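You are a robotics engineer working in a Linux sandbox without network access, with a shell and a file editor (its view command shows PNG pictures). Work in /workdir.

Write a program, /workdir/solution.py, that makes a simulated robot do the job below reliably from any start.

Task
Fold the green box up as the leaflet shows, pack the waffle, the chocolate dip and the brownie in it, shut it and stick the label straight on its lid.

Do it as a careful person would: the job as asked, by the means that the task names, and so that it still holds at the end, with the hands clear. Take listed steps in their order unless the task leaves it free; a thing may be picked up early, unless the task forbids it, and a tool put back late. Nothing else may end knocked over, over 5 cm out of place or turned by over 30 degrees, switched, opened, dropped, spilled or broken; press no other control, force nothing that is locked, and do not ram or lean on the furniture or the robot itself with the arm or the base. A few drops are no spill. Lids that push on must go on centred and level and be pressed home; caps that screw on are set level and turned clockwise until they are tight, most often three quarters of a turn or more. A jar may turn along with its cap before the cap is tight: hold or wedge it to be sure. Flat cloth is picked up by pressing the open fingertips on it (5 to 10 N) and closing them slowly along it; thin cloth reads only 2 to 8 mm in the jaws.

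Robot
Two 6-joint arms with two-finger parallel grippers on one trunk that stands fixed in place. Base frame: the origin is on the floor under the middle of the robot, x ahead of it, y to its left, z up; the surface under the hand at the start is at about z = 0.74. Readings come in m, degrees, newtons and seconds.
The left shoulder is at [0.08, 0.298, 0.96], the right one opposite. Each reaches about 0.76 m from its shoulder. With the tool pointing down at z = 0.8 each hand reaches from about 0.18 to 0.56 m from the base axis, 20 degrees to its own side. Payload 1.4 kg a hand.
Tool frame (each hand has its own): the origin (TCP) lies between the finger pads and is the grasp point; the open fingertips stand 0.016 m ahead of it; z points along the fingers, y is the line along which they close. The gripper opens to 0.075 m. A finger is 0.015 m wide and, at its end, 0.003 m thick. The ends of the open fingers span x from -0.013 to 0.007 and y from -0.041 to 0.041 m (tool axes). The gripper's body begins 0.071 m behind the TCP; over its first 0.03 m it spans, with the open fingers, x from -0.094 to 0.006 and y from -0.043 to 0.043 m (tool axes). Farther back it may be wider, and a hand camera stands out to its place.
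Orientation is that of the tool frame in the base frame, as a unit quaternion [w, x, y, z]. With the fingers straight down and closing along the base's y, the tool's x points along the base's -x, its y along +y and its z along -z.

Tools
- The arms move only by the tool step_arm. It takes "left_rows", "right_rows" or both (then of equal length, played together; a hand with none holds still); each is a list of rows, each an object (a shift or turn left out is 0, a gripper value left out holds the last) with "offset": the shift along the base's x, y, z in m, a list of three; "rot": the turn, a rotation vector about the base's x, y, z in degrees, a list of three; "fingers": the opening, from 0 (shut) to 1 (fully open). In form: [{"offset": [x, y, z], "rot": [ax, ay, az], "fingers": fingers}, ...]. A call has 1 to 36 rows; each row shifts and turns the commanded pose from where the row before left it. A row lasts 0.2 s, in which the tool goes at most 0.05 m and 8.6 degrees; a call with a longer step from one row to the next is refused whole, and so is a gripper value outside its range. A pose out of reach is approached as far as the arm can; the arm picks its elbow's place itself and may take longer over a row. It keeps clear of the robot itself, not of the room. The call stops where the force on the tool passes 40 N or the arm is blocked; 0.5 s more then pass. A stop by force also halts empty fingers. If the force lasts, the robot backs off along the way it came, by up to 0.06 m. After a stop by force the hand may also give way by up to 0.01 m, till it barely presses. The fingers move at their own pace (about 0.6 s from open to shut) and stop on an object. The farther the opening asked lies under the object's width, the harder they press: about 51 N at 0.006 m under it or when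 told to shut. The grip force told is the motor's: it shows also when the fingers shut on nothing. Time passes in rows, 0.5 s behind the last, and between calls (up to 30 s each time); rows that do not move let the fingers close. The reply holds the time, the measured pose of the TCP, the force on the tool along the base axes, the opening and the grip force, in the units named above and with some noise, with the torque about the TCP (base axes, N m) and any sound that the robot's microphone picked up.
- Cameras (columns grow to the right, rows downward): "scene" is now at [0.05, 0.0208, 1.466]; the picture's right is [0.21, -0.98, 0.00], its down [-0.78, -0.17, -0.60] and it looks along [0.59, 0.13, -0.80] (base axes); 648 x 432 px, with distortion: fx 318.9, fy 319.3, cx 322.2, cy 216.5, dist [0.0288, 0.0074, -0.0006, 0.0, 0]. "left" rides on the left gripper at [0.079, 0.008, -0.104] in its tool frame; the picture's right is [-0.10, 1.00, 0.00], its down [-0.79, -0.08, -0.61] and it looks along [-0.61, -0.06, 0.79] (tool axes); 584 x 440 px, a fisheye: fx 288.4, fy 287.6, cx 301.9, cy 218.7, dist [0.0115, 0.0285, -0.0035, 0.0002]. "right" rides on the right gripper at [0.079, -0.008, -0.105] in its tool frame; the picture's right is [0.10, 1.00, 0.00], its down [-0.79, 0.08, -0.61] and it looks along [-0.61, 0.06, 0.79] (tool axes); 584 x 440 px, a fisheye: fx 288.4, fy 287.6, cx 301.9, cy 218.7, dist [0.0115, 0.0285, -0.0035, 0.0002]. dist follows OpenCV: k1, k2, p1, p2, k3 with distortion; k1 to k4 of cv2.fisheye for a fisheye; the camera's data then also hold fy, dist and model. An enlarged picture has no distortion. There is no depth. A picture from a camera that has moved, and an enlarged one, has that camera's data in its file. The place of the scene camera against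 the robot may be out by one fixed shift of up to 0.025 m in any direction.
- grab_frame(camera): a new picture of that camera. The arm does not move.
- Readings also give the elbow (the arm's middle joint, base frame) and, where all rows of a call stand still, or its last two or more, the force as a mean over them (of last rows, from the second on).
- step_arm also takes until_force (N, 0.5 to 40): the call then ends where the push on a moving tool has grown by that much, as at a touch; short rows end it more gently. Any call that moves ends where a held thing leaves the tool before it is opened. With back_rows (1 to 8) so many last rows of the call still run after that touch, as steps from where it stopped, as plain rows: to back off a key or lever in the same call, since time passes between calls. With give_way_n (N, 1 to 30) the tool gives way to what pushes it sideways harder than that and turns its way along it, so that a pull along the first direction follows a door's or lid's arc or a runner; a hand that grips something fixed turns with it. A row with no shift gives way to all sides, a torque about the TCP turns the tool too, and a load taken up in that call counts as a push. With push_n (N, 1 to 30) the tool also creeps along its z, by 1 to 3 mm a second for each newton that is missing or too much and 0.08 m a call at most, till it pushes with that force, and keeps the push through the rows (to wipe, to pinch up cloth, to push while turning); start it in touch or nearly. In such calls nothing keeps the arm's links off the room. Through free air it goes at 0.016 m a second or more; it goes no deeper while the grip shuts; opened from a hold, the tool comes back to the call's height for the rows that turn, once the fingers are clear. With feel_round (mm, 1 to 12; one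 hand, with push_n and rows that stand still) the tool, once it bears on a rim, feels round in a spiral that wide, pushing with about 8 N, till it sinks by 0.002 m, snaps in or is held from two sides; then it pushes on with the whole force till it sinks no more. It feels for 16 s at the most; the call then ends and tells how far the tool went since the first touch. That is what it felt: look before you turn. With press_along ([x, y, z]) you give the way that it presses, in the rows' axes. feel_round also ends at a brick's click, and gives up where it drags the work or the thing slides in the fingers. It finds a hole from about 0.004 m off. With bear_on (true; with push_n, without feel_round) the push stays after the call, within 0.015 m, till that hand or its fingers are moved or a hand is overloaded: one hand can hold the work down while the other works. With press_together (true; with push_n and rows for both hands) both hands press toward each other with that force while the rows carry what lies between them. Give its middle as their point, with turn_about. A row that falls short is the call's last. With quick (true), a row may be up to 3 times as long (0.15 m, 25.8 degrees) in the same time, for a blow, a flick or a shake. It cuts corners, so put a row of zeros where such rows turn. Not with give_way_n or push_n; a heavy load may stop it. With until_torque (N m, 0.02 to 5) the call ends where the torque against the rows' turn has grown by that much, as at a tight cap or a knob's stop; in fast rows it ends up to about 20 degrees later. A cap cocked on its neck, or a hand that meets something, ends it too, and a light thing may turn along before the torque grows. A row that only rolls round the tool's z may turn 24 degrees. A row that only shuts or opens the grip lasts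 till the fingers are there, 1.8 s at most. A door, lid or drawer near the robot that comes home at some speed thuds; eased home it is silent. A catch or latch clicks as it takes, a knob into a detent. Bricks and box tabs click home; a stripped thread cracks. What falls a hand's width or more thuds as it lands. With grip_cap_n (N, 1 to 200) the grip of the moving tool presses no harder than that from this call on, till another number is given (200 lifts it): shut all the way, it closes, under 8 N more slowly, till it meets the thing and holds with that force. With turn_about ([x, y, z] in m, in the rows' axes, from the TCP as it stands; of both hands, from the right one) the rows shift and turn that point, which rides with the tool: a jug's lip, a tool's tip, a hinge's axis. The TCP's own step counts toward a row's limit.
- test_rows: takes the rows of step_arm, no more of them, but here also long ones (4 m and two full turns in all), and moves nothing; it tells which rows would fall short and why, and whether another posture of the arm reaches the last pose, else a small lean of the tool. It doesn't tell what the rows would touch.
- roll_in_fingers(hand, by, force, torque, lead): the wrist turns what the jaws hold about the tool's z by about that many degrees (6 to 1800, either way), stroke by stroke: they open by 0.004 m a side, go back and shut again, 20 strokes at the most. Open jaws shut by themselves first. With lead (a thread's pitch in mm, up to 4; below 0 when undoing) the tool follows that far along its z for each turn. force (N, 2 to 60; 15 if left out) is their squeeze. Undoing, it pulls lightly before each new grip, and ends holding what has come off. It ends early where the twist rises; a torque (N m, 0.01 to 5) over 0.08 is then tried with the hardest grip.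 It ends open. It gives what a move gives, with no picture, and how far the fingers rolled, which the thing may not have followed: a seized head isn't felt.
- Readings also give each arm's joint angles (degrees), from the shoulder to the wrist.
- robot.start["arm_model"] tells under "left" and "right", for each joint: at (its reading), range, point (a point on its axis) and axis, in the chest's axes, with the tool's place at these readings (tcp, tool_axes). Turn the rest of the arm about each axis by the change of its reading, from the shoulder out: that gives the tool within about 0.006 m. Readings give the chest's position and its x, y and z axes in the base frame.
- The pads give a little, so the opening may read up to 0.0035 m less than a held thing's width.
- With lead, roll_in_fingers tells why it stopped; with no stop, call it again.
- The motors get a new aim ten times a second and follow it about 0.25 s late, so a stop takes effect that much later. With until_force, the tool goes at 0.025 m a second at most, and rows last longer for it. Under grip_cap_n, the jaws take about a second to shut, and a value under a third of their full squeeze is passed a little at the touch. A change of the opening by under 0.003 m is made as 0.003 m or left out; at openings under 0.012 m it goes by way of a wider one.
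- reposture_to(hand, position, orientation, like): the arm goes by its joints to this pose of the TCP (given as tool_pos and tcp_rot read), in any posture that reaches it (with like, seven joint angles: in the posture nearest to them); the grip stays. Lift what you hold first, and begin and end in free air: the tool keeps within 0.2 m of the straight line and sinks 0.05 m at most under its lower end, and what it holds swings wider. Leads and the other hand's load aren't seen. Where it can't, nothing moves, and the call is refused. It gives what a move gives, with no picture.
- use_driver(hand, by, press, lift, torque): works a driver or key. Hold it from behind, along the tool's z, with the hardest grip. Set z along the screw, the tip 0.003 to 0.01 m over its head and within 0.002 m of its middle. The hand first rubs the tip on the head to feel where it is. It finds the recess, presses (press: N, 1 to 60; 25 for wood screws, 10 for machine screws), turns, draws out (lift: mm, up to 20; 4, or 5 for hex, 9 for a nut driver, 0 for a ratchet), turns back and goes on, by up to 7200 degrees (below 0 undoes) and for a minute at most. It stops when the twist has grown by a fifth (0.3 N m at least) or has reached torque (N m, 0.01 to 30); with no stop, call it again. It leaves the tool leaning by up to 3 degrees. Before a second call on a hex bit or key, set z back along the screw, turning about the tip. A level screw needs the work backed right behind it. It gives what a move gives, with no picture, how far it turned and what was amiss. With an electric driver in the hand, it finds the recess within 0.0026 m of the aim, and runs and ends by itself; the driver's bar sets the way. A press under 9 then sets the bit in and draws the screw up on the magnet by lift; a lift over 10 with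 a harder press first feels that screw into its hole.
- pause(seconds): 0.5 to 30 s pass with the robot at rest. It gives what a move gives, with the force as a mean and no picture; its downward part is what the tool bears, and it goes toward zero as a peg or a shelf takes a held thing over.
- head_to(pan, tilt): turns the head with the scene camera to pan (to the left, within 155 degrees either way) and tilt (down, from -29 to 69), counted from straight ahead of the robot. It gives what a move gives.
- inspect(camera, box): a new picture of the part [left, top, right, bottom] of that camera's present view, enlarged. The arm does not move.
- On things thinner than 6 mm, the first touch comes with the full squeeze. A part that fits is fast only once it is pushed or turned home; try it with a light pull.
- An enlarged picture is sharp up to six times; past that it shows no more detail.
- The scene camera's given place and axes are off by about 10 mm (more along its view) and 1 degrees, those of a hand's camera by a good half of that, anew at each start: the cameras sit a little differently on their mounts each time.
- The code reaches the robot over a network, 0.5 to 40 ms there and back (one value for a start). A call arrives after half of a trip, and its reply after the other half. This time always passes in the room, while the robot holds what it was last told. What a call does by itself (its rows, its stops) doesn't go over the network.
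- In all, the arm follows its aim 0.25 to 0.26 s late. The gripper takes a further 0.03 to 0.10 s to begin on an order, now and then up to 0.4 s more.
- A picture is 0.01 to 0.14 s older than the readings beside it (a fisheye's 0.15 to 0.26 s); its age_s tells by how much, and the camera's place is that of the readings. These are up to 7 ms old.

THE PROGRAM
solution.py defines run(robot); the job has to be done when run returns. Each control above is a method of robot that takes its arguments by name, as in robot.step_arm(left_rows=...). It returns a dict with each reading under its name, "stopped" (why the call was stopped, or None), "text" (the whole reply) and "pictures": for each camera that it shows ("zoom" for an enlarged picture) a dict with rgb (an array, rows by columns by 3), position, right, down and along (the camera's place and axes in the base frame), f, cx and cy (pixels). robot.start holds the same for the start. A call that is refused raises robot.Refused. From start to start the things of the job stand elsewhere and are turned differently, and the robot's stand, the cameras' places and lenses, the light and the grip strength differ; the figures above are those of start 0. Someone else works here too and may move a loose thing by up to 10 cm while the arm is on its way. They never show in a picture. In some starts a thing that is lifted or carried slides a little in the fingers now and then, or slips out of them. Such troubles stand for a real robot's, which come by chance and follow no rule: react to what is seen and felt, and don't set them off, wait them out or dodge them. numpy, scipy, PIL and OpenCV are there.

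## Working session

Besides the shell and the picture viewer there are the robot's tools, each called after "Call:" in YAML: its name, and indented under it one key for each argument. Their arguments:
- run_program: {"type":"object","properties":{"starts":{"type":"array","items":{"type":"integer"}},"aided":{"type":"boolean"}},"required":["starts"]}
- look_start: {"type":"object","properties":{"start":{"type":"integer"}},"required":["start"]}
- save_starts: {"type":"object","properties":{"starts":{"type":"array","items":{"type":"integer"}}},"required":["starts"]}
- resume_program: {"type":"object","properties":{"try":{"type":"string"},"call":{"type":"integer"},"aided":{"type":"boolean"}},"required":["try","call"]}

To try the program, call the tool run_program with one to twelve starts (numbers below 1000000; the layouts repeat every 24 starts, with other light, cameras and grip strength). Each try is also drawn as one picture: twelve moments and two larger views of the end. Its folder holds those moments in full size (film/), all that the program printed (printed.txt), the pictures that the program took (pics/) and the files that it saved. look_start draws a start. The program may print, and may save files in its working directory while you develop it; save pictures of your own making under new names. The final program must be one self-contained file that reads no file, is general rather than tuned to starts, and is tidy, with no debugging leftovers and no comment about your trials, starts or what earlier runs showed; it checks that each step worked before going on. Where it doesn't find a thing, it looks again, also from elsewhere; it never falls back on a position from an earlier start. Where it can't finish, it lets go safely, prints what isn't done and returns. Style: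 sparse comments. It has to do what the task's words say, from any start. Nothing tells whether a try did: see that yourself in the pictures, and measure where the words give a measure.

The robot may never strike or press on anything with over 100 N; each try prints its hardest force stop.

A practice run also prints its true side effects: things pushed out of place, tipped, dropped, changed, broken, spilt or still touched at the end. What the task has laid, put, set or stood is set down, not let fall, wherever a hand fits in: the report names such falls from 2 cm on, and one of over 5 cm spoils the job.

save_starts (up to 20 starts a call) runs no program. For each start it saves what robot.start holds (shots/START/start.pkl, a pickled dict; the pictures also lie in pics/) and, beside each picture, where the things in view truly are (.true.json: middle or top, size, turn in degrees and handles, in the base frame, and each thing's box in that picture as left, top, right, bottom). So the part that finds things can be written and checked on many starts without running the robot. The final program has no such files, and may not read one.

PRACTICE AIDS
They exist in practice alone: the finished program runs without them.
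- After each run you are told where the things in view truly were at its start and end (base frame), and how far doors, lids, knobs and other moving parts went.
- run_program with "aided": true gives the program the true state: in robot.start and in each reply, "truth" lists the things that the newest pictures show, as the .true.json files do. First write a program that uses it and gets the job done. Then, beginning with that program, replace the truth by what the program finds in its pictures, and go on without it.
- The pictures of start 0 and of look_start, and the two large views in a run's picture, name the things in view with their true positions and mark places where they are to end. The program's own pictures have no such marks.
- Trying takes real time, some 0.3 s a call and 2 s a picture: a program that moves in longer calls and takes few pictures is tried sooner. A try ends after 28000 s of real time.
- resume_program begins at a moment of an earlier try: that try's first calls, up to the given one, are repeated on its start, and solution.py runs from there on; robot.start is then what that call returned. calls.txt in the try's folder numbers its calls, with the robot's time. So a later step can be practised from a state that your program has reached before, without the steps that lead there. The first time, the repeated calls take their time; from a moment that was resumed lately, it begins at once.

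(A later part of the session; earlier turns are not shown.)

```bash
cd /workdir && ls -la . src exp runs | head -120
```

```text
.:
total 96
drwxr-xr-x 10 agent agent  4096 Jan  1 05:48 .
drwxr-xr-x 22 root  root   4096 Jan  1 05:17 ..
drwxr-xr-x  2 agent agent  4096 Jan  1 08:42 __pycache__
-rwxr-xr-x  1 agent agent   404 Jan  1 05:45 build.sh
drwxr-xr-x  2 agent agent  4096 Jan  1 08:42 exp
-rwxr-xr-x  1 agent agent   151 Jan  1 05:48 last.sh
drwxr-xr-x  2 agent agent  4096 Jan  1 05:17 pics
drwxr-xr-x 23 agent agent  4096 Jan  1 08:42 runs
drwxr-xr-x 26 agent agent  4096 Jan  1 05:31 shots
-rw-r--r--  1 agent agent 42246 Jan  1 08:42 solution.py
drwxr-xr-x  2 agent agent  4096 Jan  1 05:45 src
drwxr-xr-x  3 agent agent  4096 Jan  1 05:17 start0
drwxr-xr-x  2 agent agent  4096 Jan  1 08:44 tmp

exp:
total 64
drwxr-xr-x  2 agent agent 4096 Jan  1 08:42 .
drwxr-xr-x 10 agent agent 4096 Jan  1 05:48 ..
-rw-r--r--  1 agent agent 1783 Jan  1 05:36 calib.py
-rw-r--r--  1 agent agent 6424 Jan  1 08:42 dev.py
-rw-r--r--  1 agent agent  804 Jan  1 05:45 e1.py
-rw-r--r--  1 agent agent 1130 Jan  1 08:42 e10.py
-rw-r--r--  1 agent agent 1093 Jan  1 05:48 e2.py
-rw-r--r--  1 agent agent 1115 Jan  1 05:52 e3.py
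-rw-r--r--  1 agent agent 1793 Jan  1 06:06 e4.py
-rw-r--r--  1 agent agent 1625 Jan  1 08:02 e5.py
-rw-r--r--  1 agent agent 2380 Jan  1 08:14 e6.py
-rw-r--r--  1 agent agent 1795 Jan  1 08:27 e7.py
-rw-r--r--  1 agent agent 1559 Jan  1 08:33 e8.py
-rw-r--r--  1 agent agent 2332 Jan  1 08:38 e9.py
-rw-r--r--  1 agent agent 1355 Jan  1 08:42 prim.py

runs:
total 92
drwxr-xr-x 23 agent agent 4096 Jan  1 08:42 .
drwxr-xr-x 10 agent agent 4096 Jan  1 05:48 ..
drwxr-xr-x  4 agent agent 4096 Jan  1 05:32 003_start0
drwxr-xr-x  4 agent agent 4096 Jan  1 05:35 004_start0
drwxr-xr-x  4 agent agent 4096 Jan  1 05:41 005_start0
drwxr-xr-x  4 agent agent 4096 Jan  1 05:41 005_start5
drwxr-xr-x  4 agent agent 4096 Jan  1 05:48 006_start0
drwxr-xr-x  4 agent agent 4096 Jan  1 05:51 007_start0
drwxr-xr-x  4 agent agent 4096 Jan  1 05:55 008_start0
drwxr-xr-x  4 agent agent 4096 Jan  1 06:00 009_start0
drwxr-xr-x  4 agent agent 4096 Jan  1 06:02 010_start0
drwxr-xr-x  4 agent agent 4096 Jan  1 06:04 011_start0
drwxr-xr-x  4 agent agent 4096 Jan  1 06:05 012_start0
drwxr-xr-x  4 agent agent 4096 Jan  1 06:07 013_start0
drwxr-xr-x  4 agent agent 4096 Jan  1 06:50 014_start0
drwxr-xr-x  4 agent agent 4096 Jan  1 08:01 015_start0
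drwxr-xr-x  4 agent agent 4096 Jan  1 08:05 016_start0
drwxr-xr-x  4 agent agent 4096 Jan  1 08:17 017_start0
drwxr-xr-x  4 agent agent 4096 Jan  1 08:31 018_start0
drwxr-xr-x  4 agent agent 4096 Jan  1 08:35 019_start0
drwxr-xr-x  4 agent agent 4096 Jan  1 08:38 020_start0
drwxr-xr-x  4 agent agent 4096 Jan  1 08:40 021_start0
drwxr-xr-x  4 agent agent 4096 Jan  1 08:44 022_start0

src:
total 44
drwxr-xr-x  2 agent agent 4096 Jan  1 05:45 .
drwxr-xr-x 10 agent agent 4096 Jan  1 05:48 ..
-rw-r--r--  1 agent agent 3566 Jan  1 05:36 00_head.py
-rw-r--r--  1 agent agent 6877 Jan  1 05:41 10_model.py
-rw-r--r--  1 agent agent 8472 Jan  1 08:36 20_arm.py
-rw-r--r--  1 agent agent 6370 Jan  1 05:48 30_calib.py
-rw-r--r--  1 agent agent 4070 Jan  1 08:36 50_job.py
```

```bash
cd /workdir && cat src/00_head.py src/10_model.py src/20_arm.py
```

```text
import numpy as np
import cv2
from scipy.ndimage import map_coordinates
from scipy.optimize import least_squares
from scipy.spatial.transform import Rotation

HANDS = ("left", "right")
TABLE = 0.74


# ---------------------------------------------------------------- geometry

def unit(v):
    v = np.asarray(v, float)
    return v / (np.linalg.norm(v) + 1e-12)


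def expm(w):
    return cv2.Rodrigues(np.asarray(w, float))[0]


def logm(R):
    return Rotation.from_matrix(R).as_rotvec()


def rx(deg):
    return expm([np.radians(deg), 0, 0])


def ry(deg):
    return expm([0, np.radians(deg), 0])


def rz(deg):
    return expm([0, 0, np.radians(deg)])


def pose(p=(0, 0, 0), R=None):
    T = np.eye(4)
    T[:3, 3] = p
    if R is not None:
        T[:3, :3] = R
    return T


def inv(T):
    return pose(-T[:3, :3].T @ T[:3, 3], T[:3, :3].T)


def apply(T, P):
    return np.asarray(P, float) @ T[:3, :3].T + T[:3, 3]


def hinge(point, axis, rad):
    R = expm(np.asarray(axis, float) * rad)
    return pose(point - R @ point, R)


def blend(A, B, s):
    turn = logm(B[:3, :3] @ A[:3, :3].T)
    return pose(A[:3, 3] + s * (B[:3, 3] - A[:3, 3]), expm(s * turn) @ A[:3, :3])


def gap(A, B):
    return np.linalg.norm(B[:3, 3] - A[:3, 3]), np.degrees(np.linalg.norm(logm(B[:3, :3] @ A[:3, :3].T)))


def wrap(deg):
    return (deg + 180.0) % 360.0 - 180.0


def read_pose(reply, hand):
    w, x, y, z = reply[hand + "_tcp_rot"]
    return pose(reply[hand + "_tool_pos"], Rotation.from_quat([x, y, z, w]).as_matrix())


DOWN = np.diag([-1.0, 1.0, -1.0])
REAL_JOINTS = [0, 1, 3, 4, 5, 6]


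def read_joints(reply, hand):
    return np.radians(np.array(reply[hand + "_joint angles"], float)[REAL_JOINTS])


class Chain:
    """Kinematics of one arm, in the base frame."""

    def __init__(self, start, hand):
        m = start["arm_model"][hand]
        chest = pose(start["chest position"], np.array(start["chest axes"], float).T)
        self.zero = np.radians(np.array(m["at"], float)[REAL_JOINTS])
        self.low, self.high = np.radians(np.array(m["range"], float)[REAL_JOINTS]).T
        self.points = apply(chest, np.array(m["point"], float)[REAL_JOINTS])
        self.axes = np.array([chest[:3, :3] @ unit(a) for a in np.array(m["axis"], float)[REAL_JOINTS]])
        R = Rotation.from_matrix(np.array(m["tool_axes"], float).T).as_matrix()
        self.home = chest @ pose(m["tcp"], R)

    def frames(self, q):
        T, points, axes = np.eye(4), np.zeros((6, 3)), np.zeros((6, 3))
        for i in range(6):
            points[i] = T[:3, :3] @ self.points[i] + T[:3, 3]
            axes[i] = T[:3, :3] @ self.axes[i]
            T = T @ hinge(self.points[i], self.axes[i], q[i] - self.zero[i])
        return T @ self.home, points, axes

    def fk(self, q):
        return self.frames(q)[0]

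    def jacobian(self, q):
        T, points, axes = self.frames(q)
        return T, np.vstack([np.cross(axes, T[:3, 3] - points).T, axes.T])

    def ik(self, goal, q, margin=0.0):
        q = np.array(q, float)
        weight = np.array([1, 1, 1, 0.15, 0.15, 0.15])
        for _ in range(40):
            T, J = self.jacobian(q)
            e = np.r_[goal[:3, 3] - T[:3, 3], logm(goal[:3, :3] @ T[:3, :3].T)] * weight
            if np.abs(e).max() < 2e-5:
                break
            J = J * weight[:, None]
            dq = np.linalg.solve(J.T @ J + 2e-5 * np.eye(6), J.T @ e)
            dq *= min(1.0, 0.35 / (np.abs(dq).max() + 1e-9))
            q = np.clip(q + dq, self.low + margin, self.high - margin)
        return q, np.abs(e).max()
# ---------------------------------------------------------------- the box
# Box frame: origin in the middle of its floor, x to its right, y toward the lid, z up.

def mirrored(points, sx=1, sy=1):
    return [(sx * x, sy * y) for x, y in points][::sx * sy]


def box_panels():
    """name: (parent, point on the crease, axis of folding, outline), in mm on the flat blank."""
    ear = [(100, 65), (152.5, 65), (156.3, 68.8), (156.3, 110.7), (131, 125), (100, 127)]
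    wing = [(92.2, 132.7), (101.5, 133.7), (110.5, 137.5), (120.3, 144.3), (131.5, 155.5), (143, 171),
            (150.3, 182.5), (150.3, 221.5), (92.2, 242.5)]
    corner = [(87, 249.1), (87, 289), (85, 297.5), (79.5, 305.5), (73.5, 309.2), (65, 311)]
    notch = [(-11, -129.3), (-9.5, -123.6), (-5.5, -119.6), (0, -118.1), (5.5, -119.6), (9.5, -123.6), (11, -129.3)]

    def rect(x0, x1, y0, y1):
        return [(x0, y0), (x1, y0), (x1, y1), (x0, y1)]

    panels = {
        "floor": (None, (0, 0), (1, 0), rect(-103.3, 103.3, -61.6, 61.6)),
        "front": ("floor", (0, -61.6), (-1, 0), [(-100, -129.3)] + notch + [(100, -129.3), (100, -61.6), (-100, -61.6)]),
        "back": ("floor", (0, 61.6), (1, 0), rect(-100, 100, 61.6, 129.7)),
        "lid": ("back", (0, 129.7), (1, 0), rect(-92.2, 92.2, 129.7, 249.1)),
        "tuck": ("lid", (0, 249.1), (1, 0), corner + mirrored(corner, -1)),
    }
    for s, side in ((-1, "L"), (1, "R")):
        axis = (0, -s)
        panels["fear" + side] = ("front", (100 * s, 0), axis, mirrored(ear, s, -1))
        panels["bear" + side] = ("back", (100 * s, 0), axis, mirrored(ear, s))
        panels["wing" + side] = ("lid", (92.2 * s, 0), axis, mirrored(wing, s))
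        panels["outer" + side] = ("floor", (103.3 * s, 0), axis, mirrored(rect(103.3, 171.3, -62.7, 62.7), s))
        panels["top" + side] = ("outer" + side, (171.3 * s, 0), axis, mirrored(rect(171.3, 178.1, -58.2, 58.2), s))
        panels["inner" + side] = ("top" + side, (178.1 * s, 0), axis,
                                  mirrored([(178.1, -58.2), (242.5, -55.5), (242.5, 55.5), (178.1, 58.2)], s))
    return {name: (parent, np.array([*point, 0]) / 1000, np.array([*axis, 0.0]),
                   np.array([(x, y, 0) for x, y in outline]) / 1000)
            for name, (parent, point, axis, outline) in panels.items()}


PANELS = box_panels()
CREASES = [name for name in PANELS if name != "floor"]
CARD = 0.0016


def panel_poses(T, angles):
    poses = {}
    for name, (parent, point, axis, _) in PANELS.items():
        poses[name] = T if parent is None else poses[parent] @ hinge(point, axis, np.radians(angles.get(name, 0.0)))
    return poses


def inside(outline, P):
    x, y = P[:, 0, None], P[:, 1, None]
    a, b = outline, np.roll(outline, -1, 0)
    dy = np.where(b[:, 1] == a[:, 1], 1e-12, b[:, 1] - a[:, 1])
    crossing = ((a[:, 1] > y) != (b[:, 1] > y)) & (x < a[:, 0] + (y - a[:, 1]) * (b[:, 0] - a[:, 0]) / dy)
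    return crossing.sum(1) % 2 == 1


def edge_samples(step=0.005):
    """Points along every panel's outline: place, direction, panel, and whether it is a cut edge."""
    points, tangents, owners = [], [], []
    for k, (_, _, _, outline) in enumerate(PANELS.values()):
        for a, b in zip(outline, np.roll(outline, -1, 0)):
            n = int(round(np.linalg.norm(b - a) / step))
            for i in range(n):
                points.append(a + (b - a) * (i + 0.5) / n)
                tangents.append(unit(b - a))
                owners.append(k)
    points, tangents = np.array(points), np.array(tangents)
    outward = np.cross(tangents, [0, 0, 1.0])
    cut = ~np.any([inside(p[3], points + 0.001 * outward) for p in PANELS.values()], 0)
    open_edge = ~np.any([inside(p[3], points + 0.006 * outward) for p in PANELS.values()], 0)
    return points, tangents, outward, np.array(owners), cut, open_edge


EDGE_POINT, EDGE_ALONG, EDGE_OUT, EDGE_OWNER, EDGE_CUT, EDGE_OPEN = edge_samples()


# ---------------------------------------------------------------- cameras

class View:
    """A picture with its camera; T maps camera axes (right, down, along) to the base frame."""

    def __init__(self, picture):
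        self.rgb = np.asarray(picture["rgb"])
        R = np.array([picture["right"], picture["down"], picture["along"]], float).T
        self.T = pose(picture["position"], Rotation.from_matrix(R).as_matrix())
        self.f = np.array([picture["f"], picture.get("fy", picture["f"])], float)
        self.c = np.array([picture["cx"], picture["cy"]], float)
        self.model = picture.get("model")
        self.dist = np.array(picture.get("dist", np.zeros(5)), float)
        self.size = np.array(self.rgb.shape[1::-1])
        self.smooth = cv2.GaussianBlur(self.rgb.astype(np.float32), (0, 0), 0.7)
        r, g, b = np.moveaxis(self.smooth, -1, 0)
        self.light = (r + g + b) / 3
        self.green = g - (r + b) / 2
        self.greenness = np.minimum(g - r, 1.6 * (g - b)) / (g + 12)

    def project(self, P, T=None):
        T = self.T if T is None else T
        d = (np.asarray(P, float) - T[:3, 3]) @ T[:3, :3]
        k = self.dist
        if self.model == "fisheye":
            r = np.hypot(d[..., 0], d[..., 1]) + 1e-12
            t = np.minimum(np.arctan2(r, d[..., 2]), 1.7)
            m = d[..., :2] * (t * (1 + t**2 * (k[0] + t**2 * (k[1] + t**2 * (k[2] + t**2 * k[3])))) / r)[..., None]
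        else:
            m = d[..., :2] / np.maximum(d[..., 2:], 1e-3)
            if self.model:
                x, y = m[..., 0], m[..., 1]
                r2 = np.minimum(x * x + y * y, 3.0)
                s = 1 + r2 * (k[0] + r2 * (k[1] + r2 * k[4]))
                m = np.stack([x * s + 2 * k[2] * x * y + k[3] * (r2 + 2 * x * x),
                              y * s + k[2] * (r2 + 2 * y * y) + 2 * k[3] * x * y], -1)
        return m * self.f + self.c

    def rays(self, pixels):
        m = ((np.asarray(pixels, float) - self.c) / self.f).reshape(-1, 1, 2)
        if self.model == "fisheye":
            m = cv2.fisheye.undistortPoints(m, np.eye(3), self.dist[:4])
        elif self.model:
            m = cv2.undistortPoints(m, np.eye(3), self.dist)
        d = np.c_[m.reshape(-1, 2), np.ones(len(m))] @ self.T[:3, :3].T
        return d / np.linalg.norm(d, axis=1, keepdims=True)

    def on_plane(self, pixels, z):
        d = self.rays(pixels)
        return self.T[:3, 3] + d * ((z - self.T[2, 3]) / np.minimum(d[:, 2], -1e-3))[:, None]

    def within(self, pixels, border=3):
        ok = np.all((pixels > border) & (pixels < self.size - 1 - border), -1)
        if self.model == "fisheye":
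            ok &= np.linalg.norm((pixels - self.c) / self.f, axis=-1) < 1.02
        return ok

    def sample(self, layer, pixels):
        return map_coordinates(layer, [pixels[..., 1], pixels[..., 0]], order=1, mode="nearest")


def nudge(T, x):
    return pose(T[:3, 3] + x[:3], expm(x[3:6]) @ T[:3, :3])
# ---------------------------------------------------------------- arms

class Trouble(Exception):
    pass


FRICTION = np.radians([0.15, 1.1, 0.85, 0.6, 0.65, 0.55])
PLAY = np.radians([-0.12, -0.06, 0.02, -0.05, -0.14, -0.2])
SAG = np.radians([0.0, 0.04, 0.05, 0.5, 0.1, 0.04])
SOFTNESS = 1 / np.array([80.0, 80.0, 80.0, 40.0, 20.0, 20.0])
TIP = np.array([0.0, 0.0, 0.016])


class Arm:
    """One arm: what it was told, where its motors are, and where the tool then truly is."""

    def __init__(self, start, hand):
        self.hand = hand
        self.side = -1 if hand == "left" else 1
        self.chain = Chain(start, hand)
        self.told = read_pose(start, hand)
        self.q = read_joints(start, hand)
        self.aim = self.q.copy()
        self.way = np.zeros(6)
        self.trim = np.zeros(6)
        self.load = np.zeros(3)
        self.contact = TIP
        self.strain = np.zeros(6)
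        self.offsets = np.zeros(6)
        self.base = np.eye(4)
        self.mount = inv(self.told) @ View(start["pictures"][hand]).T
        self.goal = self.true_pose(self.q)
        self.fingers = 1.0
        self.read(start)

    def read(self, reply):
        self.q = self.chain.ik(read_pose(reply, self.hand), read_joints(reply, self.hand))[0]
        self.force = np.array(reply[self.hand + "_wrist_force"], float)
        self.width = reply[self.hand + "_grip_width"]

    def gravity(self, q):
        T, P, A = self.chain.frames(q)
        links = [((P[1] + P[2]) / 2, 1.5), ((P[2] + P[3]) / 2, 1.0), ((P[3] + P[4]) / 2, 0.45),
                 ((P[4] + P[5]) / 2, 0.4), (apply(T, [-0.04, 0, -0.09]), 0.75)]
        places = np.array([p for p, _ in links])
        weights = 9.81 * np.array([m for _, m in links])
        torque = np.zeros(6)
        for i in range(1, 6):
            lever = weights[i - 1:] @ (places[i - 1:] - P[i])
            torque[i] = A[i, 1] * lever[0] - A[i, 0] * lever[1]
        return torque

    def flex(self, q, way):
        return SAG * (self.gravity(q) - self.strain) + PLAY * way

    def true_pose(self, q):
        return self.base @ self.chain.fk(q + self.offsets + self.flex(q, self.way))

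    @property
    def T(self):
        return self.true_pose(self.q)

    def solve(self, T, q):
        """Motor angles that put the tool at T, and by how much they miss it."""
        goal = inv(self.base) @ T
        for _ in range(2):
            shift = self.offsets + SAG * self.gravity(q)
            q, miss = self.chain.ik(goal, q + shift, -0.06)
            q = q - shift
        over = np.maximum(self.chain.low + 0.02 - q, q - self.chain.high + 0.02).max()
        return np.clip(q, self.chain.low, self.chain.high), max(miss, 0.15 * over)

    def command(self):
        q = self.aim + (FRICTION - PLAY) * self.way + self.trim + (SOFTNESS + SAG) * self.strain
        return self.chain.fk(np.clip(q, self.chain.low, self.chain.high))

    def step_to(self, T, load, ease=2.0):
        """The command that brings the tool to T and has it push there with the force `load`."""
        q = self.solve(T, self.aim)[0]
        strain = self.chain.jacobian(q)[1].T @ np.r_[load, np.cross(T[:3, :3] @ self.contact, load)]
        change = q - self.aim + 0.5 * SOFTNESS * (strain - self.strain)
        self.way = np.clip(self.way + np.clip(change / np.radians(0.1), -ease, ease), -1, 1)
        self.trim *= np.exp(-np.abs(q - self.aim) / np.radians(8))
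        self.aim, self.goal, self.load, self.strain = q, T, load, strain
        return self.command()

    def correct(self):
        """Shift the command so that joints stuck short of their aim get there."""
        error = self.aim - PLAY * self.way + SAG * self.strain - self.q
        off = np.abs(error) > np.radians([0.08, 0.08, 0.08, 0.2, 0.2, 0.4])
        turning = off & (error * self.way < 0.5 * np.abs(error))
        self.trim = np.clip(self.trim + np.where(off, error, 0) * np.where(turning, 0.0, 1.0), -0.03, 0.03)
        self.trim = np.where(turning, 0.5 * self.trim - 0.15 * FRICTION * np.sign(error), self.trim)
        self.way = np.where(off, np.sign(error), self.way)
        return self.command()

    def reaches(self, poses, q=None):
        q = self.aim if q is None else q
        for T in poses:
            q, miss = self.solve(T, q)
            if miss > 0.001:
                return None
        return q


def line(A, B, step=0.03, turn=6.0):
    d, a = gap(A, B)
    n = int(max(1, np.ceil(d / step), np.ceil(a / turn)))
    return [blend(A, B, (i + 1) / n) for i in range(n)]


def through(A, poses, step=0.03, turn=6.0):
    path = []
    for B in poses:
        path += line(A, B, step, turn)
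        A = B
    return path


def shifted(T, d):
    return pose(T[:3, 3] + d, T[:3, :3])


def raised(T, dz):
    return shifted(T, [0, 0, dz])


class Rig:
    """The robot: plays paths of true tool poses on either or both arms."""

    def __init__(self, robot):
        self.robot = robot
        self.left, self.right = self.arms = [Arm(robot.start, hand) for hand in HANDS]
        self.reply = robot.start
        self.heard = ""

    def other(self, arm):
        return self.right if arm is self.left else self.left

    def take(self, reply):
        self.reply = reply
        self.heard += " ".join(row for row in reply["text"].splitlines() if "click" in row or "thud" in row)
        for arm in self.arms:
            arm.read(reply)

    def send(self, commands, **options):
        """commands: {arm: [(commanded pose, fingers), ...]}, all equally long."""
        rows = {arm: [] for arm in commands}
        for k in range(len(next(iter(commands.values())))):
            gaps = [gap(arm.told, c[k][0]) for arm, c in commands.items()]
            n = int(max(max(1, np.ceil(d / 0.049), np.ceil(a / 8.4)) for d, a in gaps))
            for arm, c in commands.items():
                T, fingers = c[k]
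                row = {"offset": ((T[:3, 3] - arm.told[:3, 3]) / n).tolist(),
                       "rot": (np.degrees(logm(T[:3, :3] @ arm.told[:3, :3].T)) / n).tolist()}
                if fingers is not None:
                    row["fingers"] = arm.fingers = float(fingers)
                rows[arm] += [row] * n
                arm.told = T
        for i in range(0, len(next(iter(rows.values()))), 36):
            self.take(self.robot.step_arm(**{arm.hand + "_rows": r[i:i + 36] for arm, r in rows.items()}, **options))
            if self.reply["stopped"]:
                for arm in commands:
                    arm.told, arm.aim, arm.goal = read_pose(self.reply, arm.hand), arm.q.copy(), arm.T
                    arm.way, arm.trim, arm.strain, arm.load = np.zeros(6), np.zeros(6), np.zeros(6), np.zeros(3)
                return False
        return True

    def play(self, paths, fingers=None, loads={}, ease=2.0, **options):
        """paths: {arm: [true poses]}, one pose a row; the shorter one waits at its end. Loads change evenly."""
        n = max(len(p) for p in paths.values())
        commands = {}
        for arm in {*paths, *loads}:
            path = list(paths.get(arm, [arm.goal]))
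            path += path[-1:] * (n - len(path))
            f = fingers.get(arm) if isinstance(fingers, dict) else fingers if arm in paths else None
            ramp = np.linspace(arm.load, np.asarray(loads.get(arm, arm.load), float), n + 1)[1:]
            steps = [arm.step_to(T, load, ease) for T, load in zip(path, ramp)]
            commands[arm] = list(zip(steps, f if np.ndim(f) else [f] * n))
        return self.send(commands, **options)

    def bear(self, loads, rows=4):
        return self.play({arm: [arm.goal] * rows for arm in loads}, loads=loads)

    def settle(self, arms, tolerance=0.001, tries=4):
        for _ in range(tries):
            late = [arm for arm in arms if gap(arm.T, arm.goal)[0] > tolerance]
            if not late:
                break
            self.send({arm: [(arm.correct(), None)] * 2 for arm in late})

    def go(self, goals, fingers=None, step=0.035, turn=6.5, tolerance=None, **options):
        """goals: {arm: pose or list of poses}, joined by straight lines."""
        paths = {arm: through(arm.goal, g if isinstance(g, list) else [g], step, turn) for arm, g in goals.items()}
        done = self.play(paths, fingers, **options)
        if done and tolerance:
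            self.settle(list(goals), tolerance)
        return done

    def grip(self, arm, fingers, **options):
        return self.send({arm: [(arm.told, fingers)] * 3}, **options)
```

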